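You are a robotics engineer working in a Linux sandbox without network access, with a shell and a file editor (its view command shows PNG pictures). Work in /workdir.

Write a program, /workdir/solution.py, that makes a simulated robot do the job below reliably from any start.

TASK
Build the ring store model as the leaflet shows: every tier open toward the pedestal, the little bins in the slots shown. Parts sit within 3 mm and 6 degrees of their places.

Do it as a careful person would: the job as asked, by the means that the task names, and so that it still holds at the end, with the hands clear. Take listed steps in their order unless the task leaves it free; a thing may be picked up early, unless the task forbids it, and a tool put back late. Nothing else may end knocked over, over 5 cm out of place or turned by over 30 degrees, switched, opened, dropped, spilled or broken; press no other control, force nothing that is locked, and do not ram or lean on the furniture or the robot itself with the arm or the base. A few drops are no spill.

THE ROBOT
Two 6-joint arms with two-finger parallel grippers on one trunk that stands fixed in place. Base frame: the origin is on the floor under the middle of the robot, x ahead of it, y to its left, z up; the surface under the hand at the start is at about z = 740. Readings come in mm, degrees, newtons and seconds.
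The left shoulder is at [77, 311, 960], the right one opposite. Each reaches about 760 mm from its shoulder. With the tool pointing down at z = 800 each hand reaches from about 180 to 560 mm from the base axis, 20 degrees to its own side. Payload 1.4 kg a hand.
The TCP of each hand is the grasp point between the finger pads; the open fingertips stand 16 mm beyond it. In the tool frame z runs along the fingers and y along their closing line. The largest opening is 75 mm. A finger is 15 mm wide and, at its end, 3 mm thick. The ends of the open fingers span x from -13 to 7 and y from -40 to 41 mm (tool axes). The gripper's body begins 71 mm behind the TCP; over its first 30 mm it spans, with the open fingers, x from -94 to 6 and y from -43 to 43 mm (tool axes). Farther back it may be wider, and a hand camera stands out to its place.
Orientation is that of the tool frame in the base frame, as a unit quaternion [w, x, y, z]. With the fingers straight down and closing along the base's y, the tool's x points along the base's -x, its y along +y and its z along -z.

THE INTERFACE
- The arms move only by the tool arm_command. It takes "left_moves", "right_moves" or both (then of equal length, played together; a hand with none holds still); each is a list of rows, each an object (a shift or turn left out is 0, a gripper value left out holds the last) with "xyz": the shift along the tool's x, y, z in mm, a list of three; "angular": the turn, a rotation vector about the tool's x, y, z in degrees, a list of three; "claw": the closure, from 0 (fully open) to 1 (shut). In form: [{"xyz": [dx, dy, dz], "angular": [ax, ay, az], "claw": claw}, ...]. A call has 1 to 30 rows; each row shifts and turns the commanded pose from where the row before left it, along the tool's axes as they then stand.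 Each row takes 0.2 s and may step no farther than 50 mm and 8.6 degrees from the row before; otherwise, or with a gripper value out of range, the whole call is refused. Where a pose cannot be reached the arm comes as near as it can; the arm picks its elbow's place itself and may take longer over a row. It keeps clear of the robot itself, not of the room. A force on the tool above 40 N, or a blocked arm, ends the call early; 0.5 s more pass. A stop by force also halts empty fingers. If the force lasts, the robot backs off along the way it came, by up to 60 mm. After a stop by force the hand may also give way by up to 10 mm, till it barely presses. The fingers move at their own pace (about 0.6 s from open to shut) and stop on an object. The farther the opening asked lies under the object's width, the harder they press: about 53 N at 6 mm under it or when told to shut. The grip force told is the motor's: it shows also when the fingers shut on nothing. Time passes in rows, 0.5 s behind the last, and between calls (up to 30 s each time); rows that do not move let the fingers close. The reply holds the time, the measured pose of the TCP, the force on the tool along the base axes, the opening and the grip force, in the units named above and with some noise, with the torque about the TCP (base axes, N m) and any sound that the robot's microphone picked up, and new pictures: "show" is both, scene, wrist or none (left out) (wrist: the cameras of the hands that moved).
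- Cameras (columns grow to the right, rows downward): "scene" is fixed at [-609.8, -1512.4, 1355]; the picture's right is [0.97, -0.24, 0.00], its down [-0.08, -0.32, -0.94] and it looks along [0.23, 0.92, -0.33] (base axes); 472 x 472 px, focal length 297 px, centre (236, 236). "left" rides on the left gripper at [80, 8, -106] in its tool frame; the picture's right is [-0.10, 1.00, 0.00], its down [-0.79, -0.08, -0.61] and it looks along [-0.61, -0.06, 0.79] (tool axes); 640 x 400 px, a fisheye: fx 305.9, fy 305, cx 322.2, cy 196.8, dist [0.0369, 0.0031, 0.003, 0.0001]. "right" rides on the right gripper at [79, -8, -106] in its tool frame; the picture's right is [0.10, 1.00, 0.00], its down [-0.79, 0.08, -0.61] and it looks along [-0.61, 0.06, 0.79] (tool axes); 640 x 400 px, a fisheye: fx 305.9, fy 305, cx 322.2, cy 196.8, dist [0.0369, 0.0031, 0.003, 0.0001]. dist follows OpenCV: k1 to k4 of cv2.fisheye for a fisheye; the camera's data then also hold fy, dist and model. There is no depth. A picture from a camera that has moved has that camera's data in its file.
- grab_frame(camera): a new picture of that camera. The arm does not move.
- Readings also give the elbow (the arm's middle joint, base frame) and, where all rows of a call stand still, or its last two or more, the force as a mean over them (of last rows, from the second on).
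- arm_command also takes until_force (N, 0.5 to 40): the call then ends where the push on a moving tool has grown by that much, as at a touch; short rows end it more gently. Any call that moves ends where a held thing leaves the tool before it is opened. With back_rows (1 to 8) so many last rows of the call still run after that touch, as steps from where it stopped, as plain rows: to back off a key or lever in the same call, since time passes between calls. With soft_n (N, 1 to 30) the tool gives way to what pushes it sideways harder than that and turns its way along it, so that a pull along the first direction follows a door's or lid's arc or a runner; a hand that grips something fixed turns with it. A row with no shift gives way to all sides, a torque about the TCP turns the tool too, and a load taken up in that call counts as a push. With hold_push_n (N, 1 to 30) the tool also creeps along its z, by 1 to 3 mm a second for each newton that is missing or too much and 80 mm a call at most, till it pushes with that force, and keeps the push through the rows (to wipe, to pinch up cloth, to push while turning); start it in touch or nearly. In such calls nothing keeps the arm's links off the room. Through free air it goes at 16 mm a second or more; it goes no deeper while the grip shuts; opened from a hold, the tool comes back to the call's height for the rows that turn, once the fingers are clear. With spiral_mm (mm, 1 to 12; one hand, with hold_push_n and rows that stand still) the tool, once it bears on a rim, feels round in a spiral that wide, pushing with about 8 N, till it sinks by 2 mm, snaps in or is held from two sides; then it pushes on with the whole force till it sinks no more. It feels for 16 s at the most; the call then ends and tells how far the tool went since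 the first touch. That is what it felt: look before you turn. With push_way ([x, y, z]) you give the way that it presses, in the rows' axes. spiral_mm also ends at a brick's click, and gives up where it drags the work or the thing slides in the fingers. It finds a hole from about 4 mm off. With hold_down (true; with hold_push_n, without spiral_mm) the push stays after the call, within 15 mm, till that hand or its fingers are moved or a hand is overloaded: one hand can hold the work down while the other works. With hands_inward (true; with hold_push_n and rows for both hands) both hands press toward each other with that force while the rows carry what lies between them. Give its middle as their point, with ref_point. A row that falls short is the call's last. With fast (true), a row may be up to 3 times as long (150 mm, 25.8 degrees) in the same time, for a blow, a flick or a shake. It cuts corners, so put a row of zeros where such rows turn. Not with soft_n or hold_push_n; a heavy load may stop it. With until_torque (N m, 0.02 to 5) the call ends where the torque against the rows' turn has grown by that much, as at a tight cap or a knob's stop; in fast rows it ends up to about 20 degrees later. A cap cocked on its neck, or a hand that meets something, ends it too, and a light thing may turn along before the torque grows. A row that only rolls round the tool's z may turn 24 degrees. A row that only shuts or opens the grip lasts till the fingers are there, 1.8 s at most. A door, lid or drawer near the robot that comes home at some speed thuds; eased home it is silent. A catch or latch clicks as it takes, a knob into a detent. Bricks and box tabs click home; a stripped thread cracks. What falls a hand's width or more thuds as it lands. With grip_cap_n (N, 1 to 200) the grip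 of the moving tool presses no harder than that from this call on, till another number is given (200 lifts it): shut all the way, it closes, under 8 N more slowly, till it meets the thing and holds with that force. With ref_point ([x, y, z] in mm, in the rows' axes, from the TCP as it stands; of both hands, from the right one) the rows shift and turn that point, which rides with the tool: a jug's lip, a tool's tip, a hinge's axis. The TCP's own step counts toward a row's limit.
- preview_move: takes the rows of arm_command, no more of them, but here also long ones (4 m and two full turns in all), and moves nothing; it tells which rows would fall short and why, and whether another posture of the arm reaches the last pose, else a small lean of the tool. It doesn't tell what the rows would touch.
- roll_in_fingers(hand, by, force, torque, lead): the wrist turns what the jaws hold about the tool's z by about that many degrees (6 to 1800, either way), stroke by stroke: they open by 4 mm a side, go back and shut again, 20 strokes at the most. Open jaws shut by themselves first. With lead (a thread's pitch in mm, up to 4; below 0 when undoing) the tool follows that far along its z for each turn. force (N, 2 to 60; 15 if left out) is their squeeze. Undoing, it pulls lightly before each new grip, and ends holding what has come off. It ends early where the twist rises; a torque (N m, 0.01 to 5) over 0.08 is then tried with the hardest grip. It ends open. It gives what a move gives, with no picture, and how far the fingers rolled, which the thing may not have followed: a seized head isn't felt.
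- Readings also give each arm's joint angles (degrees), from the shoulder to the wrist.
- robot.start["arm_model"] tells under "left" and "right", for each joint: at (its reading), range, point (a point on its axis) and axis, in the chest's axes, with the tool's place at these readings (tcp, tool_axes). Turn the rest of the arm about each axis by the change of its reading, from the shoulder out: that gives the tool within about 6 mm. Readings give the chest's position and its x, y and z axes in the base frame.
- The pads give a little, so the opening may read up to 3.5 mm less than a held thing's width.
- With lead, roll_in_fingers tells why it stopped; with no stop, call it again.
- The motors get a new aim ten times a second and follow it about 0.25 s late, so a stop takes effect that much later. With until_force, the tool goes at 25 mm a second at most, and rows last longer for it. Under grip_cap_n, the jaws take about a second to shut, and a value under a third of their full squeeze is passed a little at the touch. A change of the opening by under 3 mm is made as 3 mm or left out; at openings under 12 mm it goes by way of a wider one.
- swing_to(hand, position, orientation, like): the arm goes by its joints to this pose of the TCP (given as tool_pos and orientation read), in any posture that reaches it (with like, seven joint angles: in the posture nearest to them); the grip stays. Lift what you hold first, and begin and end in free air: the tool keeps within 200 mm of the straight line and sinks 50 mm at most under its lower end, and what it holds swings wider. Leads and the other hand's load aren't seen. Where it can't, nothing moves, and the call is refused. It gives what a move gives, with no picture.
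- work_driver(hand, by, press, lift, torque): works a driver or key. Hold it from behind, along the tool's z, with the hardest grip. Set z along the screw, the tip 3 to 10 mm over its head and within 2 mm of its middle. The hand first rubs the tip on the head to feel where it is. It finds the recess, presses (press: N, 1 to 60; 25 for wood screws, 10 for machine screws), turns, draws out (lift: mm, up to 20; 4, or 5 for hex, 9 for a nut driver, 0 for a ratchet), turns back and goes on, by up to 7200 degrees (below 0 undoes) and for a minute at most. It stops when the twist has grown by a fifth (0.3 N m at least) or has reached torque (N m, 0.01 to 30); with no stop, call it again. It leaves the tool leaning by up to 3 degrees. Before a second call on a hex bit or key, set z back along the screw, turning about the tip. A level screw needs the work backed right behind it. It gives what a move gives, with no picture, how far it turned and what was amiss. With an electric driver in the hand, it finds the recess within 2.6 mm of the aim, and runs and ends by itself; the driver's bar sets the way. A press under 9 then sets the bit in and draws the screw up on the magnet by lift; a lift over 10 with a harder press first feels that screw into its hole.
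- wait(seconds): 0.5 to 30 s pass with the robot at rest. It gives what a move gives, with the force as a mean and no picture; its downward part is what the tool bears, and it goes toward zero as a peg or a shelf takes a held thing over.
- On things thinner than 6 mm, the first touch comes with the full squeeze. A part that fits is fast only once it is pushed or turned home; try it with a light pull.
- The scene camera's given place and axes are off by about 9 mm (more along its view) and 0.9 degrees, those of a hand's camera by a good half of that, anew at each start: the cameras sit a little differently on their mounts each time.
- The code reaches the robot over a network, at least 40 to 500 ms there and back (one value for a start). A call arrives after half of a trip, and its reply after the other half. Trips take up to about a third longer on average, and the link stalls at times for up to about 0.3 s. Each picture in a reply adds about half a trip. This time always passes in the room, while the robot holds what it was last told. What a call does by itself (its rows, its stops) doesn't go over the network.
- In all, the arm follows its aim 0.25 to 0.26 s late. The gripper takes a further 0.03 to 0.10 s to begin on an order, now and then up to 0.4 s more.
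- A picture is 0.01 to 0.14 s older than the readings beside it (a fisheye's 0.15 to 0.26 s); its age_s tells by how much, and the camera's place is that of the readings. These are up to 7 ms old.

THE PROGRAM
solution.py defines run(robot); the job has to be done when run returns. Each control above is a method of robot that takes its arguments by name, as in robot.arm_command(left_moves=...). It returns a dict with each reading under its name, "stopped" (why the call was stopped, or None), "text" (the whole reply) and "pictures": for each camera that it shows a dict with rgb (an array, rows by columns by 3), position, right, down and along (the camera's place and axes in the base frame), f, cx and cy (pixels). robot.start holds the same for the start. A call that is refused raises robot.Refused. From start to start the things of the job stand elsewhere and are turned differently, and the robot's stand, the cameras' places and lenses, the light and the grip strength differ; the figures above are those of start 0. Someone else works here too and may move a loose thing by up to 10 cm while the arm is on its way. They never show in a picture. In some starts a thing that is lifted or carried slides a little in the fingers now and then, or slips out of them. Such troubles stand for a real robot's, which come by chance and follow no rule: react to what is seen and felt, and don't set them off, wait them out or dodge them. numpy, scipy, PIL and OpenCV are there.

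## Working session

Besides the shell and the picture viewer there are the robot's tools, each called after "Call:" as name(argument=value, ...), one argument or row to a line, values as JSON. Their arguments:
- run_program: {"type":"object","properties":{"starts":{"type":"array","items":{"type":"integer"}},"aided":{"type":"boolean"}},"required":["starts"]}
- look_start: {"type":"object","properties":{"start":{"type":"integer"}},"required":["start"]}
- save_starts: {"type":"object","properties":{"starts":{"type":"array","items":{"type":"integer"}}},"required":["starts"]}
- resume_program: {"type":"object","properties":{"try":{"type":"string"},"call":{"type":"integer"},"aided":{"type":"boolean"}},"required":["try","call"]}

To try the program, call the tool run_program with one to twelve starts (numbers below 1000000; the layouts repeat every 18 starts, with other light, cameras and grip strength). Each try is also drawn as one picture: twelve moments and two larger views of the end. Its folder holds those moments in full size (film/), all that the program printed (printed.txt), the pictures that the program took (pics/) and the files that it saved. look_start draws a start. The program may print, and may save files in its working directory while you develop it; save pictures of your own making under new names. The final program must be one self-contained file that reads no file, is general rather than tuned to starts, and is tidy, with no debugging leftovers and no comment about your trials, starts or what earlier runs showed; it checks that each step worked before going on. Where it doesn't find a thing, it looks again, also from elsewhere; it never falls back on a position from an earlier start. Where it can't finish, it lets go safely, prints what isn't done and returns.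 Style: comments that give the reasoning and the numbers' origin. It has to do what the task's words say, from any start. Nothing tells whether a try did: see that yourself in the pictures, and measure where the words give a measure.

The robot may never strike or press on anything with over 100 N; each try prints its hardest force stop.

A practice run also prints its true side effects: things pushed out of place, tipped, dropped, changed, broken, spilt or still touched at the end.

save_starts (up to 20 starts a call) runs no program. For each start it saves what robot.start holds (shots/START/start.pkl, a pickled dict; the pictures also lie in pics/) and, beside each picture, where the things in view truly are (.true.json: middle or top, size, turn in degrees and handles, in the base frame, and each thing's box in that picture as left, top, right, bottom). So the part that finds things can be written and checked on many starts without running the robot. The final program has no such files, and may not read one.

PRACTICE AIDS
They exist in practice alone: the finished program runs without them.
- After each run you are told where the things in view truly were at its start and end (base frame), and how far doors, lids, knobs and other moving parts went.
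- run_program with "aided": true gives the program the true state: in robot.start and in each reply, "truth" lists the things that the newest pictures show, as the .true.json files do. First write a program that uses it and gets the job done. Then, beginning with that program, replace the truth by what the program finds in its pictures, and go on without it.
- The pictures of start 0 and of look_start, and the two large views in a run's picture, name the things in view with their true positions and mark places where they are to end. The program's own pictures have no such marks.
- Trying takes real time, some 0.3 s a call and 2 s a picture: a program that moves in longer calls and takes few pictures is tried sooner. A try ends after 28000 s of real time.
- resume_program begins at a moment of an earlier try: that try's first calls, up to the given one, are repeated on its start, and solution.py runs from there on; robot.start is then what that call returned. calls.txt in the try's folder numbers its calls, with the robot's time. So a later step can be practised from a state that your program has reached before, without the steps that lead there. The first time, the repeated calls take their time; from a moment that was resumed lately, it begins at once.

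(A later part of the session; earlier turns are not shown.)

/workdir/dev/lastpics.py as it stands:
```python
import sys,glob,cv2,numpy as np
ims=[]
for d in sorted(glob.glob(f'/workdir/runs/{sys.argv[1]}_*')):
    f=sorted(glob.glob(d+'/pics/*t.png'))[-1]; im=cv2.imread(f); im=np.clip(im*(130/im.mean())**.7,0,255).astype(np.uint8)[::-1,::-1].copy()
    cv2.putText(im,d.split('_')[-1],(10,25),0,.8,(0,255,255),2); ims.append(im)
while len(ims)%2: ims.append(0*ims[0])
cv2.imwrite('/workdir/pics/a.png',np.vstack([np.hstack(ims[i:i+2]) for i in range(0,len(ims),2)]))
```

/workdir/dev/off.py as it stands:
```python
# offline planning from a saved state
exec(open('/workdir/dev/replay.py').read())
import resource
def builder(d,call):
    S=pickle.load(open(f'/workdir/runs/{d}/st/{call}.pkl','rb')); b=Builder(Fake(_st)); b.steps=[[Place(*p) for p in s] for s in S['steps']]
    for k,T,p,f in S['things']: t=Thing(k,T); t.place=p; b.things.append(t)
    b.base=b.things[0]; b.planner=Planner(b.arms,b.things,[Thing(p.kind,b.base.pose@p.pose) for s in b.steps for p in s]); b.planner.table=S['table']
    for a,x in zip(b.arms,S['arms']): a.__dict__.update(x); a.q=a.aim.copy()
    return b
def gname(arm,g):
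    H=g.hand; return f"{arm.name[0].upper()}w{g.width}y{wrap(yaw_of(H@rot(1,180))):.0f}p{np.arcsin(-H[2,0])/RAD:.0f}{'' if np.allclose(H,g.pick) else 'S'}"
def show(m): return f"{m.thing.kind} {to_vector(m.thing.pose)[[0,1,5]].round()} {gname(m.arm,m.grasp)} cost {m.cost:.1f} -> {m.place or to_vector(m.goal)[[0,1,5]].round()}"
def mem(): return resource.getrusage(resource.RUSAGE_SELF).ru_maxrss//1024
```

Call:
run_program(
  starts=[86,87,88,89,92,93],
)

```text
start 86: the program ran to its end; ended at 1539 s after 467 calls; force stops 0; side effects: none; picture: runs/060_start86/film.png
truly, at the start (base frame, mm): model base middle [423.0, 3.0, 751.0], turned -97.0 degrees; rack tier middle [230.0, 236.0, 762.0], turned -10.0 degrees; rack tier middle [241.0, 322.0, 762.0], turned -76.0 degrees; rack tier middle [415.0, 515.0, 762.0], turned -87.0 degrees; model bin middle [415.0, -216.0, 755.0], turned -77.0 degrees; model bin middle [233.0, -213.0, 755.0], turned -87.0 degrees; rack tier middle [225.0, 451.0, 762.0], turned -1.0 degrees; rack tier middle [355.0, 232.0, 762.0], turned -92.0 degrees; rack tier middle [309.0, 479.0, 762.0], turned -9.0 degrees; model bin middle [422.0, -330.0, 755.0], turned -67.0 degrees; model bin middle [340.0, -336.0, 755.0], turned 169.0 degrees; rack tier middle [235.0, 50.0, 762.0], turned -126.0 degrees; rack tier middle [450.0, 227.0, 762.0], turned -110.0 degrees; rack tier middle [462.0, 339.0, 762.0], turned -70.0 degrees; model bin middle [551.0, -217.0, 755.0], turned -98.0 degrees; model bin middle [339.0, -234.0, 755.0], turned 141.0 degrees
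truly, at the end (base frame, mm): model base middle [423.0, 3.0, 751.0], turned -97.0 degrees; rack tier middle [456.0, -82.0, 854.0], turned -132.0 degrees; rack tier middle [476.0, 79.0, 854.0], turned -62.0 degrees; rack tier middle [476.0, 78.0, 776.0], turned -62.0 degrees; model bin middle [488.0, -4.0, 811.0], turned -97.0 degrees; model bin middle [472.0, 78.0, 850.0], turned -61.0 degrees; rack tier middle [492.0, -5.0, 854.0], turned -97.0 degrees; rack tier middle [457.0, -83.0, 776.0], turned -132.0 degrees; rack tier middle [476.0, 78.0, 815.0], turned -62.0 degrees; model bin middle [489.0, -4.0, 850.0], turned -96.0 degrees; model bin middle [454.0, -81.0, 811.0], turned 48.0 degrees; rack tier middle [457.0, -82.0, 815.0], turned -132.0 degrees; rack tier middle [492.0, -5.0, 815.0], turned -97.0 degrees; rack tier middle [492.0, -5.0, 776.0], turned -97.0 degrees; model bin middle [472.0, 77.0, 772.0], turned -62.0 degrees; model bin middle [454.0, -81.0, 772.0], turned 47.0 degrees
Setback: a bin is not where it was.
The ring store is built.

start 87: the program ran to its end; ended at 1401 s after 450 calls; force stops 0; side effects: none; picture: runs/060_start87/film.png
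truly, at the start (base frame, mm): model base middle [445.0, 40.0, 751.0], turned -90.0 degrees; rack tier middle [295.0, 260.0, 762.0], turned -82.0 degrees; rack tier middle [268.0, 343.0, 762.0], turned -92.0 degrees; rack tier middle [329.0, 428.0, 762.0], turned 2.0 degrees; model bin middle [277.0, 11.0, 755.0], turned -48.0 degrees; model bin middle [391.0, -408.0, 755.0], turned -133.0 degrees; rack tier middle [417.0, 259.0, 762.0], turned 95.0 degrees; rack tier middle [312.0, 548.0, 762.0], turned 98.0 degrees; rack tier middle [369.0, 346.0, 762.0], turned 12.0 degrees; model bin middle [269.0, -104.0, 755.0], turned -57.0 degrees; model bin middle [425.0, -509.0, 755.0], turned -65.0 degrees; rack tier middle [422.0, 479.0, 762.0], turned -31.0 degrees; rack tier middle [473.0, 343.0, 762.0], turned -87.0 degrees; rack tier middle [604.0, 529.0, 762.0], turned -141.0 degrees; model bin middle [396.0, -286.0, 755.0], turned -76.0 degrees; model bin middle [507.0, -205.0, 755.0], turned 10.0 degrees
truly, at the end (base frame, mm): model base middle [445.0, 40.0, 751.0], turned -90.0 degrees; rack tier middle [488.0, -42.0, 815.0], turned -125.0 degrees; rack tier middle [488.0, 120.0, 854.0], turned -55.0 degrees; rack tier middle [488.0, 120.0, 815.0], turned -55.0 degrees; model bin middle [486.0, 118.0, 772.0], turned 125.0 degrees; model bin middle [485.0, 119.0, 850.0], turned -54.0 degrees; rack tier middle [513.0, 39.0, 854.0], turned -90.0 degrees; rack tier middle [514.0, 39.0, 815.0], turned -90.0 degrees; rack tier middle [488.0, 120.0, 776.0], turned -55.0 degrees; model bin middle [511.0, 39.0, 811.0], turned 91.0 degrees; rack tier middle [514.0, 40.0, 776.0], turned -90.0 degrees; rack tier middle [488.0, -41.0, 776.0], turned -125.0 degrees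; rack tier middle [488.0, -42.0, 854.0], turned -125.0 degrees; model bin middle [485.0, -39.0, 850.0], turned -125.0 degrees; model bin middle [511.0, 40.0, 850.0], turned 90.0 degrees; curved tie beam middle [514.0, 39.0, 880.0], turned -90.0 degrees
Setback: a tier is not where it was.
The ring store is built.

start 88: the program ran to its end; ended at 1603 s after 517 calls; force stops 0; side effects: none; picture: runs/060_start88/film.png
truly, at the start (base frame, mm): model base middle [437.0, -95.0, 751.0], turned -89.0 degrees; rack tier middle [250.0, 6.0, 762.0], turned 12.0 degrees; rack tier middle [315.0, 133.0, 762.0], turned -142.0 degrees; rack tier middle [221.0, 257.0, 762.0], turned -122.0 degrees; model bin middle [358.0, -558.0, 755.0], turned 21.0 degrees; model bin middle [355.0, -476.0, 755.0], turned 44.0 degrees; rack tier middle [247.0, -171.0, 762.0], turned 94.0 degrees; rack tier middle [329.0, 328.0, 762.0], turned -93.0 degrees; rack tier middle [451.0, 189.0, 762.0], turned 49.0 degrees; model bin middle [272.0, -310.0, 755.0], turned 54.0 degrees; model bin middle [228.0, -569.0, 755.0], turned 143.0 degrees; rack tier middle [444.0, 104.0, 762.0], turned -92.0 degrees; rack tier middle [219.0, 115.0, 762.0], turned 55.0 degrees; rack tier middle [463.0, 299.0, 762.0], turned -169.0 degrees; model bin middle [480.0, -383.0, 755.0], turned -156.0 degrees; model bin middle [377.0, -381.0, 755.0], turned 123.0 degrees
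truly, at the end (base frame, mm): model base middle [437.0, -95.0, 751.0], turned -89.0 degrees; rack tier middle [482.0, -175.0, 815.0], turned -124.0 degrees; rack tier middle [482.0, -175.0, 776.0], turned -124.0 degrees; rack tier middle [505.0, -93.0, 854.0], turned -89.0 degrees; model bin middle [478.0, -174.0, 811.0], turned 56.0 degrees; model bin middle [476.0, -15.0, 772.0], turned 126.0 degrees; rack tier middle [481.0, -175.0, 854.0], turned -124.0 degrees; rack tier middle [505.0, -93.0, 815.0], turned -89.0 degrees; rack tier middle [478.0, -13.0, 815.0], turned -54.0 degrees; model bin middle [503.0, -92.0, 850.0], turned -89.0 degrees; model bin middle [479.0, -172.0, 850.0], turned -124.0 degrees; rack tier middle [478.0, -13.0, 776.0], turned -54.0 degrees; rack tier middle [478.0, -13.0, 854.0], turned -54.0 degrees; rack tier middle [505.0, -93.0, 776.0], turned -89.0 degrees; model bin middle [479.0, -172.0, 772.0], turned -124.0 degrees; model bin middle [503.0, -93.0, 811.0], turned 91.0 degrees
Setback: a pedestal is not where it was.
The ring store is built.

start 89: the program ran to its end; ended at 1343 s after 407 calls; force stops 0; side effects: none; picture: runs/060_start89/film.png
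truly, at the start (base frame, mm): model base middle [383.0, 40.0, 751.0], turned 2.0 degrees; rack tier middle [288.0, 213.0, 762.0], turned 115.0 degrees; rack tier middle [292.0, 361.0, 762.0], turned 54.0 degrees; rack tier middle [280.0, 473.0, 762.0], turned 88.0 degrees; model bin middle [366.0, -237.0, 755.0], turned -154.0 degrees; model bin middle [340.0, -449.0, 755.0], turned -136.0 degrees; rack tier middle [481.0, 216.0, 762.0], turned -90.0 degrees; rack tier middle [380.0, 299.0, 762.0], turned -82.0 degrees; rack tier middle [442.0, 420.0, 762.0], turned -84.0 degrees; model bin middle [650.0, -343.0, 755.0], turned 173.0 degrees; model bin middle [421.0, -423.0, 755.0], turned -79.0 degrees; rack tier middle [471.0, 305.0, 762.0], turned -111.0 degrees; rack tier middle [364.0, 530.0, 762.0], turned -164.0 degrees; rack tier middle [633.0, 456.0, 762.0], turned 124.0 degrees; model bin middle [310.0, -307.0, 755.0], turned 87.0 degrees; model bin middle [586.0, -145.0, 755.0], turned 9.0 degrees
truly, at the end (base frame, mm): model base middle [383.0, 39.0, 751.0], turned 2.0 degrees; rack tier middle [380.0, 109.0, 776.0], turned 2.0 degrees; rack tier middle [300.0, 79.0, 815.0], turned 38.0 degrees; rack tier middle [380.0, 109.0, 815.0], turned 2.0 degrees; model bin middle [461.0, 82.0, 811.0], turned -32.0 degrees; rack tier middle [461.0, 86.0, 815.0], turned -33.0 degrees; rack tier middle [380.0, 108.0, 854.0], turned 3.0 degrees; model bin middle [380.0, 104.0, 850.0], turned -179.0 degrees; model bin middle [379.0, 105.0, 811.0], turned 2.0 degrees; rack tier middle [461.0, 86.0, 854.0], turned -32.0 degrees; rack tier middle [300.0, 80.0, 776.0], turned 37.0 degrees; rack tier middle [300.0, 79.0, 854.0], turned 38.0 degrees; model bin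 middle [301.0, 76.0, 850.0], turned 37.0 degrees; model bin middle [459.0, 84.0, 850.0], turned 148.0 degrees; curved tie beam middle [379.0, 109.0, 880.0], turned 3.0 degrees; model pedestal middle [386.0, -32.0, 782.0], turned -150.0 degrees
The ring store is built.

start 92: the program ran to its end; ended at 1343 s after 453 calls; force stops 0; side effects: none; picture: runs/060_start92/film.png
truly, at the start (base frame, mm): model base middle [417.0, -162.0, 751.0], turned -179.0 degrees; rack tier middle [228.0, -253.0, 762.0], turned 0.0 degrees; rack tier middle [293.0, 33.0, 762.0], turned -84.0 degrees; rack tier middle [280.0, 345.0, 762.0], turned -128.0 degrees; model bin middle [233.0, -382.0, 755.0], turned 29.0 degrees; model bin middle [510.0, -329.0, 755.0], turned -142.0 degrees; rack tier middle [500.0, 43.0, 762.0], turned -151.0 degrees; rack tier middle [315.0, 151.0, 762.0], turned -102.0 degrees; rack tier middle [304.0, 240.0, 762.0], turned 8.0 degrees; model bin middle [380.0, -632.0, 755.0], turned -157.0 degrees; model bin middle [275.0, -628.0, 755.0], turned -80.0 degrees; rack tier middle [385.0, 19.0, 762.0], turned 15.0 degrees; rack tier middle [434.0, 143.0, 762.0], turned -96.0 degrees; rack tier middle [449.0, 255.0, 762.0], turned 68.0 degrees; model bin middle [512.0, -511.0, 755.0], turned -73.0 degrees; model bin middle [466.0, -604.0, 755.0], turned -128.0 degrees
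truly, at the end (base frame, mm): model base middle [417.0, -162.0, 751.0], turned -179.0 degrees; rack tier middle [499.0, -204.0, 776.0], turned -144.0 degrees; rack tier middle [499.0, -204.0, 815.0], turned -144.0 degrees; rack tier middle [336.0, -207.0, 854.0], turned 146.0 degrees; model bin middle [417.0, -227.0, 850.0], turned 0.0 degrees; model bin middle [497.0, -202.0, 772.0], turned -144.0 degrees; rack tier middle [418.0, -231.0, 815.0], turned -179.0 degrees; rack tier middle [337.0, -207.0, 776.0], turned 146.0 degrees; rack tier middle [499.0, -205.0, 854.0], turned -144.0 degrees; model bin middle [416.0, -227.0, 811.0], turned 1.0 degrees; model bin middle [339.0, -203.0, 772.0], turned -34.0 degrees; rack tier middle [418.0, -231.0, 776.0], turned -179.0 degrees; rack tier middle [336.0, -207.0, 815.0], turned 146.0 degrees; rack tier middle [418.0, -231.0, 854.0], turned -179.0 degrees; model bin middle [339.0, -202.0, 811.0], turned -34.0 degrees; model bin middle [338.0, -203.0, 850.0], turned -34.0 degrees
The ring store is built.

start 93: the program ran to its end; ended at 1590 s after 462 calls; force stops 0; side effects: none; picture: runs/060_start93/film.png
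truly, at the start (base frame, mm): model base middle [445.0, -10.0, 751.0], turned -90.0 degrees; rack tier middle [274.0, 192.0, 762.0], turned -3.0 degrees; rack tier middle [277.0, 62.0, 762.0], turned -81.0 degrees; rack tier middle [289.0, 434.0, 762.0], turned 105.0 degrees; model bin middle [275.0, -49.0, 755.0], turned 60.0 degrees; model bin middle [598.0, -246.0, 755.0], turned -18.0 degrees; rack tier middle [305.0, 305.0, 762.0], turned 178.0 degrees; rack tier middle [365.0, 198.0, 762.0], turned 144.0 degrees; rack tier middle [372.0, 407.0, 762.0], turned -5.0 degrees; model bin middle [295.0, -347.0, 755.0], turned 83.0 degrees; model bin middle [441.0, -361.0, 755.0], turned 70.0 degrees; rack tier middle [685.0, 313.0, 762.0], turned 143.0 degrees; rack tier middle [467.0, 280.0, 762.0], turned 65.0 degrees; rack tier middle [471.0, 431.0, 762.0], turned 53.0 degrees; model bin middle [365.0, -230.0, 755.0], turned 61.0 degrees; model bin middle [595.0, -163.0, 755.0], turned -166.0 degrees
truly, at the end (base frame, mm): model base middle [445.0, -10.0, 751.0], turned -90.0 degrees; rack tier middle [488.0, -91.0, 776.0], turned -125.0 degrees; rack tier middle [488.0, -92.0, 815.0], turned -125.0 degrees; rack tier middle [488.0, 70.0, 854.0], turned -55.0 degrees; model bin middle [487.0, -89.0, 811.0], turned -125.0 degrees; model bin middle [510.0, -9.0, 811.0], turned -90.0 degrees; rack tier middle [514.0, -10.0, 776.0], turned -90.0 degrees; rack tier middle [488.0, 71.0, 815.0], turned -55.0 degrees; rack tier middle [489.0, 71.0, 776.0], turned -55.0 degrees; model bin middle [486.0, 68.0, 850.0], turned 126.0 degrees; model bin middle [486.0, 70.0, 772.0], turned 125.0 degrees; rack tier middle [488.0, -92.0, 854.0], turned -125.0 degrees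; rack tier middle [514.0, -10.0, 815.0], turned -90.0 degrees; rack tier middle [514.0, -10.0, 854.0], turned -90.0 degrees; model bin middle [484.0, -89.0, 850.0], turned -126.0 degrees; model bin middle [510.0, -10.0, 850.0], turned -90.0 degrees
Setback: a bin is not where it was.
The ring store is built.
```

```bash
cd /workdir; ls runs/060_start86; cat runs/060_start86/printed.txt | head; ls dev; python dev/lastpics.py 060
```

```text
calls.txt
film
film.png
pics
printed.txt
solution.py
Setback: a bin is not where it was.
The ring store is built.
asl.py
base_find.py
beam1.py
beam2.py
beam3.py
beamx.py
binchk.py
binerr.py
cal3.py
cases.py
chaos.py
desc.py
dev.py
draw.py
drop.py
ends.py
eye2.py
fallen.py
far.py
fing0.py
fit3.py
fitbase.py
fitfing.py
fitparts.py
fitparts2.py
fittier.py
fric.py
good1.py
good2.py
heights.py
hooks.py
inhand.py
keep.pkl
kinfit.py
lastfirst.py
lastpics.py
lay0.pkl
lay10.pkl
lay11.pkl
lay12.pkl
lay13.pkl
lay17.pkl
lay2.pkl
lay4.pkl
lay9.pkl
lib0.py
log6.pkl
log7.pkl
log8.pkl
lookat.py
mkres.sh
near.py
noise.py
nudge.py
off.py
old.py
ph.py
pics.py
pnp6.pkl
reach.py
rect.py
rect2.py
rep.py
replay.py
resurvey.py
rim.py
showc.py
st.pkl
stat.py
stick.py
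stub.py
sum.sh
surv.py
teye.py
tfind.py
tplan.py
tr.py
tr2.py
tright.py
truthchk.py
tsite.py
updown.py
vis0.py
why.py
why2.py
x3.pkl
```

View /workdir/pics/a.png

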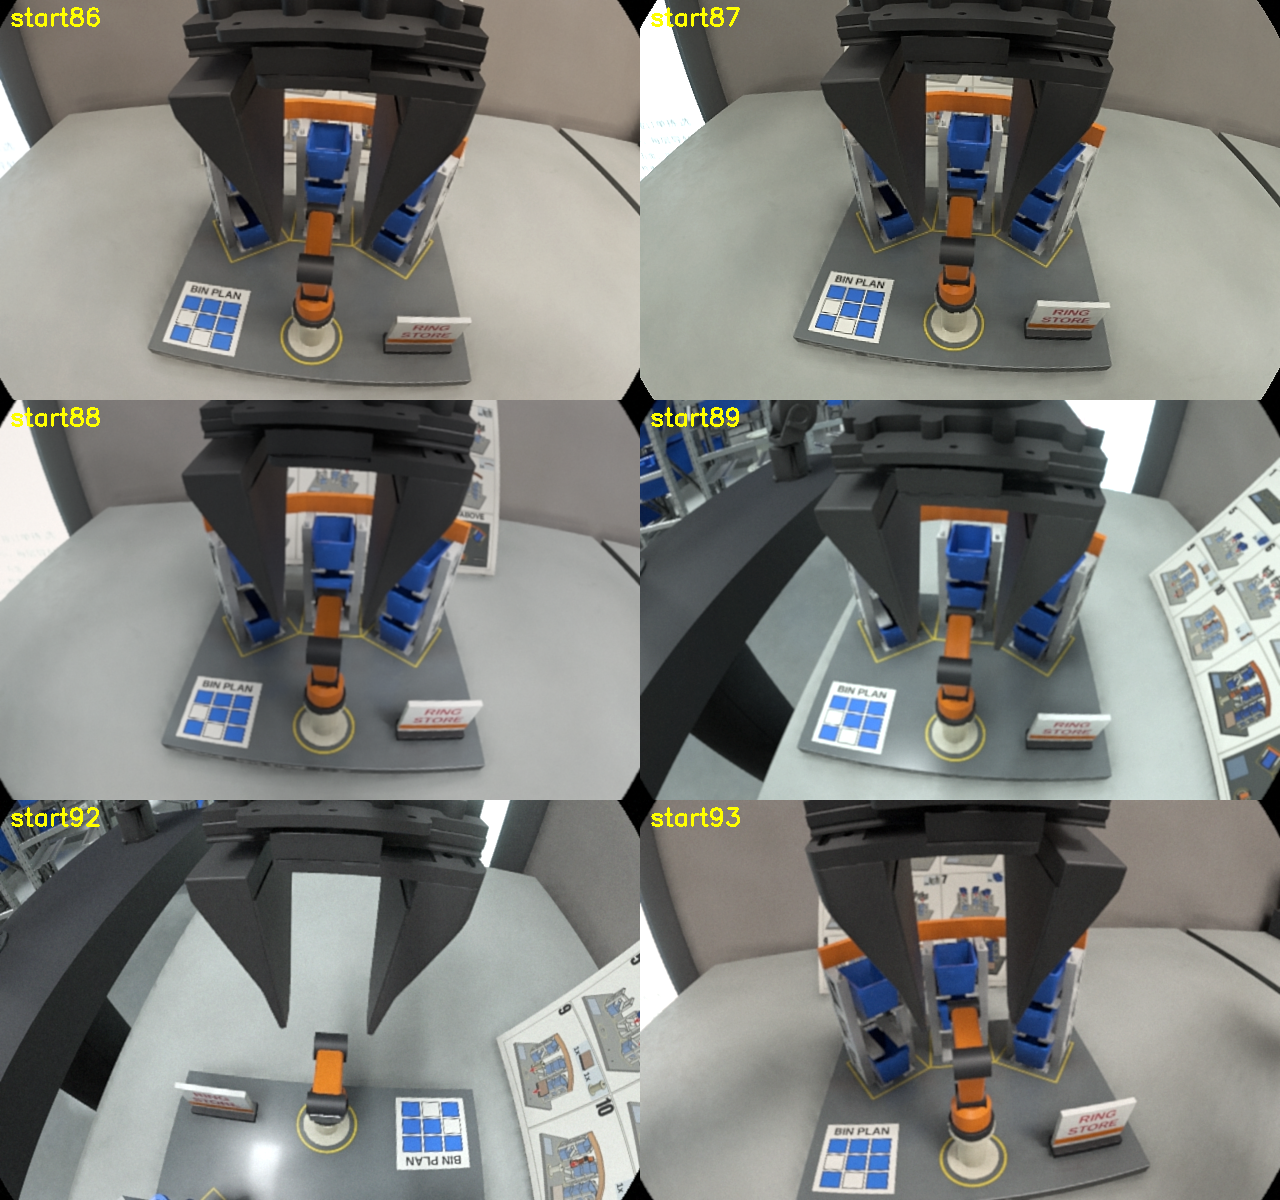

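```bash
cd /workdir; cat dev/truthchk.py; cat dev/ends.py | cut -c1-200 | head -20
```

```text
# input: per run "base x y yaw; t x y z yaw; b x y z yaw ..."
import numpy as np,sys
exec(open('/workdir/dev/dev.py').read())
from scipy.optimize import least_squares
allb=[]
for line in sys.stdin:
    if not line.strip(): continue
    name,rest=line.split(':'); it=[x.split() for x in rest.split(';')]
    B=np.array(it[0],float); T=np.array([x[1:] for x in it[1:] if x[0]=='t'],float); N=np.array([x[1:] for x in it[1:] if x[0]=='b'],float)
    def places(x,y): return [upright(x[0],x[1],0,x[2])@tower_place(t,0)@shift(0,y,0) for t in range(3)]
    def off(P,p): 
        G=min(P,key=lambda G:np.linalg.norm(G[:2,3]-p[:2])); return apply(inverse(G),[p[0],p[1],0])[:2]
    x=least_squares(lambda x:np.r_[np.ravel([off(places(x,-5.9),p) for p in T]),2*(x[:2]-B[:2]),2*(x[2]-B[2])],B).x
    to=np.array([off(places(x,-5.9),p) for p in T]); bo=np.array([off(places(x,-9.7),p) for p in N]); allb+=list(bo)
    print(name,'tiers max',np.linalg.norm(to,axis=1).max().round(1),'bins',bo.round(1).tolist())
allb=np.array(allb); print('mean',allb.mean(0).round(2),'sd',allb.std(0).round(2),'max',np.linalg.norm(allb,axis=1).max().round(1))
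# best placing cost per layout and place, with the calibrations of several real runs
exec(open('/workdir/dev/off.py').read())
cal=[builder(d,24).arms for d in ('036_start27','036_start28','036_start29','036_start30','036_start31','036_start35','034_start18','034_start19')]
steps=leaflet_steps(np.ones((3,3),bool))
for s in map(int,sys.argv[1:]) if sys.argv[1:] else range(18):
    B=[T for k,T in truth(s) if k=='base'][0]; things=[Thing('base',B)]; out=[]
    for step in steps:
        for p in step:
            goal=B@p.pose; kind=p.kind
            if kind not in('tier','bin') or '3' in p.name or '1' in p.name:
                others=[Thing(x.kind,B@x.pose) for x in step if x is not p]
                room=Room.about(things+others,goal); poses=goal@rot(2,np.arange(0,360,max(SYMMETRY.get(kind,360),15))); c=[]
                for arms in cal:
                    pl=Planner.__new__(Planner); pl.arms=arms
                    k=pl.options(grasps_of(kind),poses,room,rise=BIN_RISE if kind=='bin' else LOW_HOVER)+[g.cost for g in grasps_of(kind)]
                    c.append((k.min(),np.isfinite(k.min(0)).sum()))
                c=np.array(c)
                if c[:,0].max()>2 or c[:,1].min()<3: out.append(f"{p.name.replace(' of the','').replace(' tower','')} {c[:,0].min():.1f}-{c[:,0].max():.1f} n{c[:,1].min():.0f}")
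        things+=[Thing(x.kind,B@x.pose) for x in step]
    print(s,to_vector(B)[[0,1,5]].round(),out,flush=True)
```

```bash
cd /workdir; python dev/truthchk.py <<'E'
86: 423 3 -97; t 456 -82 854 -132; t 476 79 854 -62; t 476 78 776 -62; b 488 -4 811 -97; b 472 78 850 -61; t 492 -5 854 -97; t 457 -83 776 -132; t 476 78 815 -62; b 489 -4 850 -96; b 454 -81 811 48; t 457 -82 815 -132; t 492 -5 815 -97; t 492 -5 776 -97; b 472 77 772 -62; b 454 -81 772 47
87: 445 40 -90; t 488 -42 815 -125; t 488 120 854 -55; t 488 120 815 -55; b 486 118 772 125; b 485 119 850 -54; t 513 39 854 -90; t 514 39 815 -90; t 488 120 776 -55; b 511 39 811 91; t 514 40 776 -90; t 488 -41 776 -125; t 488 -42 854 -125; b 485 -39 850 -125; b 511 40 850 90
88: 437 -95 -89; t 482 -175 815 -124; t 482 -175 776 -124; t 505 -93 854 -89; b 478 -174 811 56; b 476 -15 772 126; t 481 -175 854 -124; t 505 -93 815 -89; t 478 -13 815 -54; b 503 -92 850 -89; b 479 -172 850 -124; t 478 -13 776 -54; t 478 -13 854 -54; t 505 -93 776 -89; b 479 -172 772 -124; b 503 -93 811 91
89: 383 39.5 2; t 380 109 776 2; t 300 79 815 38; t 380 109 815 2; b 461 82 811 -32; t 461 86 815 -33; t 380 108 854 3; b 380 104 850 -179; b 379 105 811 2; t 461 86 854 -32; t 300 80 776 37; t 300 79 854 38; b 301 76 850 37; b 459 84 850 148
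92: 417 -162 -179; t 499 -204 776 -144; t 499 -204 815 -144; t 336 -207 854 146; b 417 -227 850 0; b 497 -202 772 -144; t 418 -231 815 -179; t 337 -207 776 146; t 499 -205 854 -144; b 416 -227 811 1; b 339 -203 772 -34; t 418 -231 776 -179; t 336 -207 815 146; t 418 -231 854 -179; b 339 -202 811 -34; b 338 -203 850 -34
93: 445 -10 -90; t 488 -91 776 -125; t 488 -92 815 -125; t 488 70 854 -55; b 487 -89 811 -125; b 510 -9 811 -90; t 514 -10 776 -90; t 488 71 815 -55; t 489 71 776 -55; b 486 68 850 126; b 486 70 772 125; t 488 -92 854 -125; t 514 -10 815 -90; t 514 -10 854 -90; b 484 -89 850 -126; b 510 -10 850 -90
E
```

```text
86 tiers max 0.9 bins [[-0.6, -0.1], [-1.6, 0.0], [-0.8, 0.9], [0.7, 0.8], [-0.7, -0.4], [0.7, 0.8]]
87 tiers max 0.9 bins [[0.6, 0.5], [-0.8, 0.2], [0.4, 1.0], [-0.3, -0.2], [-0.6, 1.0]]
88 tiers max 0.8 bins [[1.4, 0.1], [0.4, 0.8], [-1.4, 1.3], [-0.8, -0.1], [-0.8, -0.1], [-0.4, 1.3]]
89 tiers max 0.9 bins [[1.6, -0.2], [-0.0, -0.7], [-1.0, 0.4], [-1.4, 0.3], [-1.2, 0.4]]
92 tiers max 0.8 bins [[1.0, -0.4], [-0.0, 1.0], [2.0, -0.4], [0.3, -0.8], [0.9, -1.6], [1.1, -0.2]]
93 tiers max 0.9 bins [[-1.1, 1.5], [-1.3, -0.1], [0.8, 0.2], [-0.8, 1.3], [0.6, -1.0], [-0.3, -0.1]]
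mean [-0.1   0.22] sd [0.95 0.71] max 2.0
```

Call:
run_program(
  starts=[94,95,96,97,99,103],
)

```text
start 94: the program ran to its end; ended at 1424 s after 445 calls; force stops 0; side effects: none; picture: runs/061_start94/film.png
truly, at the start (base frame, mm): model base middle [441.0, -156.0, 751.0], turned -94.0 degrees; rack tier middle [231.0, -78.0, 762.0], turned 35.0 degrees; rack tier middle [242.0, 159.0, 762.0], turned -133.0 degrees; rack tier middle [228.0, 55.0, 762.0], turned 129.0 degrees; model bin middle [190.0, -680.0, 755.0], turned 5.0 degrees; model bin middle [285.0, -472.0, 755.0], turned 140.0 degrees; rack tier middle [362.0, 54.0, 762.0], turned -80.0 degrees; rack tier middle [247.0, 267.0, 762.0], turned 53.0 degrees; rack tier middle [344.0, 264.0, 762.0], turned 103.0 degrees; model bin middle [253.0, -565.0, 755.0], turned 130.0 degrees; model bin middle [371.0, -539.0, 755.0], turned -22.0 degrees; rack tier middle [348.0, 170.0, 762.0], turned -146.0 degrees; rack tier middle [429.0, 137.0, 762.0], turned -87.0 degrees; rack tier middle [656.0, 127.0, 762.0], turned -47.0 degrees; model bin middle [386.0, -368.0, 755.0], turned -46.0 degrees; model bin middle [463.0, -397.0, 755.0], turned 93.0 degrees
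truly, at the end (base frame, mm): model base middle [441.0, -156.0, 751.0], turned -94.0 degrees; rack tier middle [478.0, -239.0, 815.0], turned -129.0 degrees; rack tier middle [479.0, -239.0, 776.0], turned -129.0 degrees; rack tier middle [490.0, -78.0, 815.0], turned -59.0 degrees; model bin middle [504.0, -161.0, 850.0], turned 85.0 degrees; model bin middle [475.0, -239.0, 772.0], turned 51.0 degrees; rack tier middle [490.0, -78.0, 776.0], turned -59.0 degrees; rack tier middle [478.0, -239.0, 854.0], turned -129.0 degrees; rack tier middle [509.0, -160.0, 854.0], turned -94.0 degrees; model bin middle [505.0, -161.0, 811.0], turned -94.0 degrees; model bin middle [475.0, -237.0, 850.0], turned 50.0 degrees; rack tier middle [509.0, -161.0, 815.0], turned -94.0 degrees; rack tier middle [510.0, -161.0, 776.0], turned -94.0 degrees; rack tier middle [490.0, -78.0, 854.0], turned -59.0 degrees; model bin middle [486.0, -81.0, 772.0], turned -60.0 degrees; model bin middle [475.0, -239.0, 811.0], turned 50.0 degrees
The ring store is built.

start 95: the program ran to its end; ended at 1232 s after 411 calls; force stops 0; side effects: none; picture: runs/061_start95/film.png
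truly, at the start (base frame, mm): model base middle [404.0, -174.0, 751.0], turned -89.0 degrees; rack tier middle [226.0, -79.0, 762.0], turned -83.0 degrees; rack tier middle [237.0, 39.0, 762.0], turned 128.0 degrees; rack tier middle [230.0, 217.0, 762.0], turned -102.0 degrees; model bin middle [234.0, -166.0, 755.0], turned -79.0 degrees; model bin middle [267.0, -397.0, 755.0], turned -17.0 degrees; rack tier middle [417.0, 42.0, 762.0], turned 84.0 degrees; rack tier middle [329.0, 70.0, 762.0], turned -84.0 degrees; rack tier middle [342.0, 175.0, 762.0], turned 115.0 degrees; model bin middle [277.0, -514.0, 755.0], turned -102.0 degrees; model bin middle [565.0, -553.0, 755.0], turned -134.0 degrees; rack tier middle [351.0, 276.0, 762.0], turned -128.0 degrees; rack tier middle [433.0, 169.0, 762.0], turned -75.0 degrees; rack tier middle [578.0, 296.0, 762.0], turned 21.0 degrees; model bin middle [393.0, -463.0, 755.0], turned 32.0 degrees; model bin middle [439.0, -357.0, 755.0], turned -75.0 degrees
truly, at the end (base frame, mm): model base middle [404.0, -174.0, 751.0], turned -89.0 degrees; rack tier middle [449.0, -254.0, 776.0], turned -124.0 degrees; rack tier middle [448.0, -254.0, 854.0], turned -124.0 degrees; rack tier middle [449.0, -254.0, 815.0], turned -124.0 degrees; model bin middle [443.0, -94.0, 850.0], turned -55.0 degrees; model bin middle [447.0, -251.0, 811.0], turned 55.0 degrees; rack tier middle [473.0, -172.0, 776.0], turned -89.0 degrees; rack tier middle [445.0, -92.0, 776.0], turned -54.0 degrees; rack tier middle [473.0, -173.0, 854.0], turned -89.0 degrees; model bin middle [447.0, -252.0, 850.0], turned -124.0 degrees; model bin middle [470.0, -172.0, 850.0], turned -89.0 degrees; rack tier middle [473.0, -172.0, 815.0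], turned -89.0 degrees; rack tier middle [445.0, -91.0, 815.0], turned -54.0 degrees; rack tier middle [446.0, -92.0, 854.0], turned -54.0 degrees; model bin middle [446.0, -252.0, 772.0], turned 55.0 degrees; model bin middle [442.0, -94.0, 772.0], turned -55.0 degrees
The ring store is built.

start 96: the program ran to its end; ended at 1605 s after 523 calls; force stops 0; side effects: none; picture: runs/061_start96/film.png
truly, at the start (base frame, mm): model base middle [473.0, -31.0, 751.0], turned -77.0 degrees; rack tier middle [288.0, -72.0, 762.0], turned 90.0 degrees; rack tier middle [277.0, 126.0, 762.0], turned -136.0 degrees; rack tier middle [290.0, 251.0, 762.0], turned -140.0 degrees; model bin middle [278.0, -175.0, 755.0], turned -120.0 degrees; model bin middle [382.0, -253.0, 755.0], turned -1.0 degrees; rack tier middle [382.0, 191.0, 762.0], turned -95.0 degrees; rack tier middle [487.0, 208.0, 762.0], turned -57.0 degrees; rack tier middle [366.0, 380.0, 762.0], turned -176.0 degrees; model bin middle [302.0, -375.0, 755.0], turned -77.0 degrees; model bin middle [508.0, -410.0, 755.0], turned 118.0 degrees; rack tier middle [423.0, 513.0, 762.0], turned -107.0 degrees; rack tier middle [700.0, 281.0, 762.0], turned -114.0 degrees; rack tier middle [489.0, 359.0, 762.0], turned 145.0 degrees; model bin middle [369.0, -447.0, 755.0], turned 81.0 degrees; model bin middle [630.0, -329.0, 755.0], turned 160.0 degrees
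truly, at the end (base frame, mm): model base middle [473.0, -31.0, 751.0], turned -77.0 degrees; rack tier middle [498.0, 58.0, 854.0], turned -42.0 degrees; rack tier middle [540.0, -16.0, 854.0], turned -78.0 degrees; rack tier middle [533.0, -100.0, 854.0], turned -113.0 degrees; model bin middle [496.0, 56.0, 850.0], turned 138.0 degrees; model bin middle [530.0, -97.0, 811.0], turned -114.0 degrees; rack tier middle [498.0, 58.0, 776.0], turned -42.0 degrees; rack tier middle [540.0, -15.0, 776.0], turned -77.0 degrees; rack tier middle [540.0, -15.0, 815.0], turned -78.0 degrees; model bin middle [530.0, -99.0, 850.0], turned -114.0 degrees; model bin middle [530.0, -99.0, 772.0], turned 67.0 degrees; rack tier middle [533.0, -100.0, 776.0], turned -112.0 degrees; rack tier middle [533.0, -100.0, 815.0], turned -113.0 degrees; rack tier middle [498.0, 58.0, 815.0], turned -42.0 degrees; model bin middle [496.0, 56.0, 772.0], turned 139.0 degrees; model bin middle [537.0, -16.0, 850.0], turned 102.0 degrees
The ring store is built.

start 97: the program ran to its end; ended at 1424 s after 445 calls; force stops 0; side effects: none; picture: runs/061_start97/film.png
truly, at the start (base frame, mm): model base middle [395.0, -10.0, 751.0], turned -90.0 degrees; rack tier middle [224.0, 210.0, 762.0], turned -11.0 degrees; rack tier middle [326.0, 386.0, 762.0], turned -170.0 degrees; rack tier middle [225.0, 357.0, 762.0], turned -85.0 degrees; model bin middle [572.0, -305.0, 755.0], turned 162.0 degrees; model bin middle [294.0, -347.0, 755.0], turned 143.0 degrees; rack tier middle [324.0, 205.0, 762.0], turned -18.0 degrees; rack tier middle [229.0, 52.0, 762.0], turned -12.0 degrees; rack tier middle [314.0, 531.0, 762.0], turned -139.0 degrees; model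 bin middle [231.0, -49.0, 755.0], turned -64.0 degrees; model bin middle [377.0, -531.0, 755.0], turned -140.0 degrees; rack tier middle [438.0, 278.0, 762.0], turned 0.0 degrees; rack tier middle [511.0, 469.0, 762.0], turned -70.0 degrees; rack tier middle [419.0, 407.0, 762.0], turned 142.0 degrees; model bin middle [298.0, -425.0, 755.0], turned 88.0 degrees; model bin middle [221.0, -218.0, 755.0], turned -77.0 degrees
truly, at the end (base frame, mm): model base middle [395.0, -10.0, 751.0], turned -90.0 degrees; rack tier middle [437.0, -91.0, 854.0], turned -125.0 degrees; rack tier middle [463.0, -10.0, 854.0], turned -90.0 degrees; model bin middle [460.0, -9.0, 811.0], turned 90.0 degrees; model bin middle [435.0, 68.0, 772.0], turned 124.0 degrees; rack tier middle [438.0, 71.0, 776.0], turned -55.0 degrees; rack tier middle [438.0, -91.0, 815.0], turned -125.0 degrees; rack tier middle [438.0, -91.0, 776.0], turned -125.0 degrees; model bin middle [458.0, -10.0, 850.0], turned 90.0 degrees; model bin middle [435.0, -90.0, 772.0], turned -126.0 degrees; rack tier middle [438.0, 71.0, 815.0], turned -55.0 degrees; rack tier middle [464.0, -10.0, 776.0], turned -90.0 degrees; rack tier middle [438.0, 71.0, 854.0], turned -55.0 degrees; model bin middle [434.0, -89.0, 850.0], turned 55.0 degrees; model bin middle [434.0, 68.0, 850.0], turned -55.0 degrees; model bin middle [436.0, -89.0, 811.0], turned 55.0 degrees
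The ring store is built.

start 99: the program ran to its end; ended at 1462 s after 447 calls; force stops 0; side effects: none; picture: runs/061_start99/film.png
truly, at the start (base frame, mm): model base middle [512.0, -7.0, 751.0], turned 92.0 degrees; rack tier middle [275.0, 193.0, 762.0], turned 10.0 degrees; rack tier middle [285.0, 289.0, 762.0], turned -96.0 degrees; rack tier middle [384.0, 431.0, 762.0], turned -86.0 degrees; model bin middle [555.0, -212.0, 755.0], turned -44.0 degrees; model bin middle [384.0, -199.0, 755.0], turned 152.0 degrees; rack tier middle [317.0, 71.0, 762.0], turned 30.0 degrees; rack tier middle [387.0, 340.0, 762.0], turned 128.0 degrees; rack tier middle [276.0, 375.0, 762.0], turned -170.0 degrees; model bin middle [468.0, -502.0, 755.0], turned 78.0 degrees; model bin middle [336.0, -367.0, 755.0], turned -165.0 degrees; rack tier middle [448.0, 201.0, 762.0], turned -76.0 degrees; rack tier middle [482.0, 321.0, 762.0], turned -90.0 degrees; rack tier middle [475.0, 434.0, 762.0], turned 101.0 degrees; model bin middle [343.0, -90.0, 755.0], turned 26.0 degrees; model bin middle [661.0, -448.0, 755.0], turned 17.0 degrees
truly, at the end (base frame, mm): model base middle [512.0, -7.0, 751.0], turned 92.0 degrees; rack tier middle [465.0, 72.0, 776.0], turned 57.0 degrees; rack tier middle [442.0, -10.0, 854.0], turned 92.0 degrees; rack tier middle [471.0, -90.0, 776.0], turned 127.0 degrees; model bin middle [448.0, -9.0, 811.0], turned -89.0 degrees; model bin middle [447.0, -10.0, 850.0], turned 93.0 degrees; rack tier middle [443.0, -10.0, 776.0], turned 92.0 degrees; rack tier middle [442.0, -10.0, 815.0], turned 92.0 degrees; rack tier middle [465.0, 72.0, 815.0], turned 58.0 degrees; model bin middle [474.0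, -87.0, 850.0], turned 127.0 degrees; model bin middle [468.0, 69.0, 811.0], turned -122.0 degrees; rack tier middle [472.0, -90.0, 854.0], turned 127.0 degrees; rack tier middle [471.0, -90.0, 815.0], turned 127.0 degrees; rack tier middle [464.0, 72.0, 854.0], turned 58.0 degrees; model bin middle [468.0, 68.0, 772.0], turned 58.0 degrees; model bin middle [467.0, 69.0, 850.0], turned 58.0 degrees
The ring store is built.

start 103: the program ran to its end; ended at 2066 s after 574 calls; force stops 0; side effects: none; picture: runs/061_start103/film.png
truly, at the start (base frame, mm): model base middle [395.0, -60.0, 751.0], turned -90.0 degrees; rack tier middle [222.0, -53.0, 762.0], turned 2.0 degrees; rack tier middle [365.0, 288.0, 762.0], turned 173.0 degrees; rack tier middle [362.0, 379.0, 762.0], turned 26.0 degrees; model bin middle [219.0, -121.0, 755.0], turned 104.0 degrees; model bin middle [327.0, -398.0, 755.0], turned -100.0 degrees; rack tier middle [319.0, 140.0, 762.0], turned -72.0 degrees; rack tier middle [216.0, 149.0, 762.0], turned -173.0 degrees; rack tier middle [250.0, 360.0, 762.0], turned -135.0 degrees; model bin middle [358.0, -253.0, 755.0], turned -24.0 degrees; model bin middle [268.0, -582.0, 755.0], turned 100.0 degrees; rack tier middle [224.0, 43.0, 762.0], turned -63.0 degrees; rack tier middle [428.0, 172.0, 762.0], turned -15.0 degrees; rack tier middle [606.0, 210.0, 762.0], turned -172.0 degrees; model bin middle [249.0, -376.0, 755.0], turned -4.0 degrees; model bin middle [456.0, -436.0, 755.0], turned 75.0 degrees
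truly, at the end (base frame, mm): model base middle [395.0, -60.0, 751.0], turned -90.0 degrees; rack tier middle [438.0, 21.0, 776.0], turned -55.0 degrees; rack tier middle [438.0, 21.0, 815.0], turned -55.0 degrees; rack tier middle [464.0, -60.0, 815.0], turned -89.0 degrees; model bin middle [435.0, 20.0, 850.0], turned 125.0 degrees; model bin middle [435.0, -140.0, 850.0], turned -125.0 degrees; rack tier middle [464.0, -60.0, 776.0], turned -89.0 degrees; rack tier middle [438.0, -142.0, 854.0], turned -125.0 degrees; rack tier middle [438.0, 21.0, 854.0], turned -55.0 degrees; model bin middle [460.0, -59.0, 811.0], turned -90.0 degrees; model bin middle [435.0, -140.0, 811.0], turned 54.0 degrees; rack tier middle [438.0, -141.0, 776.0], turned -125.0 degrees; rack tier middle [438.0, -141.0, 815.0], turned -125.0 degrees; rack tier middle [463.0, -60.0, 854.0], turned -89.0 degrees; model bin middle [459.0, -61.0, 850.0], turned -90.0 degrees; model bin middle [436.0, -139.0, 772.0], turned 55.0 degrees
Setback: the left arm fell short: stopped in row 11 (left hand): the held thing left the tool; the commanded pose is now the measured one.
Setback: the tier has slipped out of the fingers.
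Setback: the bin does not show in the fingers.
Setback: the right arm fell short: stopped in row 5 (right hand): the held thing left the tool; the commanded pose is now the measured one.
Setback: the pedestal has slipped out of the fingers.
Setback: the right arm fell short: a pose was out of reach.
The ring store is built.
```

```bash
cd /workdir; python dev/lastpics.py 061; python dev/truthchk.py <<'E'
94: 441 -156 -94; t 478 -239 815 -129; t 479 -239 776 -129; t 490 -78 815 -59; b 504 -161 850 85; b 475 -239 772 51; t 490 -78 776 -59; t 478 -239 854 -129; t 509 -160 854 -94; b 505 -161 811 -94; b 475 -237 850 50; t 509 -161 815 -94; t 510 -161 776 -94; t 490 -78 854 -59; b 486 -81 772 -60; b 475 -239 811 50
95: 404 -174 -89; t 449 -254 776 -124; t 448 -254 854 -124; t 449 -254 815 -124; b 443 -94 850 -55; b 447 -251 811 55; t 473 -172 776 -89; t 445 -92 776 -54; t 473 -173 854 -89; b 447 -252 850 -124; b 470 -172 850 -89; t 473 -172 815 -89; t 445 -91 815 -54; t 446 -92 854 -54; b 446 -252 772 55; b 442 -94 772 -55
96: 473 -31 -77.4; t 498 58 854 -42; t 540 -16 854 -78; t 533 -100 854 -113; b 496 56 850 138; b 530 -97 811 -114; t 498 58 776 -42; t 540 -15 776 -77; t 540 -15 815 -78; b 530 -99 850 -114; b 530 -99 772 67; t 533 -100 776 -112; t 533 -100 815 -113; t 498 58 815 -42; b 496 56 772 139; b 537 -16 850 102
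97: 395 -10 -90; t 437 -91 854 -125; t 463 -10 854 -90; b 460 -9 811 90; b 435 68 772 124; t 438 71 776 -55; t 438 -91 815 -125; t 438 -91 776 -125; b 458 -10 850 90; b 435 -90 772 -126; t 438 71 815 -55; t 464 -10 776 -90; t 438 71 854 -55; b 434 -89 850 55; b 434 68 850 -55; b 436 -89 811 55
99: 512 -7 92; t 465 72 776 57; t 442 -10 854 92; t 471 -90 776 127; b 448 -9 811 -89; b 447 -10 850 93; t 443 -10 776 92; t 442 -10 815 92; t 465 72 815 58; b 474 -87 850 127; b 468 69 811 -122; t 472 -90 854 127; t 471 -90 815 127; t 464 72 854 58; b 468 68 772 58; b 467 69 850 58
103: 395 -60 -90; t 438 21 776 -55; t 438 21 815 -55; t 464 -60 815 -89; b 435 20 850 125; b 435 -140 850 -125; t 464 -60 776 -89; t 438 -142 854 -125; t 438 21 854 -55; b 460 -59 811 -90; b 435 -140 811 54; t 438 -141 776 -125; t 438 -141 815 -125; t 463 -60 854 -89; b 459 -61 850 -90; b 436 -139 772 55
E
```

```text
94 tiers max 0.9 bins [[0.8, -1.8], [1.8, 0.8], [0.8, -0.8], [0.2, -0.5], [0.6, -1.1], [1.8, 0.8]]
95 tiers max 1.2 bins [[0.1, 0.5], [-1.3, 0.6], [-0.5, 1.1], [-0.5, 1.0], [0.1, 0.3], [-0.5, -0.4]]
96 tiers max 0.7 bins [[-0.0, 1.2], [-1.7, -0.3], [0.1, 0.5], [0.1, 0.5], [-0.0, 1.2], [-0.3, 0.4]]
97 tiers max 1.0 bins [[-1.0, 0.1], [0.6, -0.6], [-0.0, -1.9], [0.9, 0.7], [0.7, -0.6], [0.0, -1.4], [-0.5, 1.0]]
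99 tiers max 0.8 bins [[0.7, -1.7], [-0.2, -0.6], [0.6, -0.0], [-0.8, -0.5], [-1.7, -1.0], [-1.4, 0.3]]
103 tiers max 1.0 bins [[-1.1, 0.6], [1.0, 0.5], [-1.1, 0.0], [1.0, 0.5], [0.9, -1.0], [-0.4, 0.8]]
mean [-0.01 -0.02] sd [0.87 0.87] max 2.0
```

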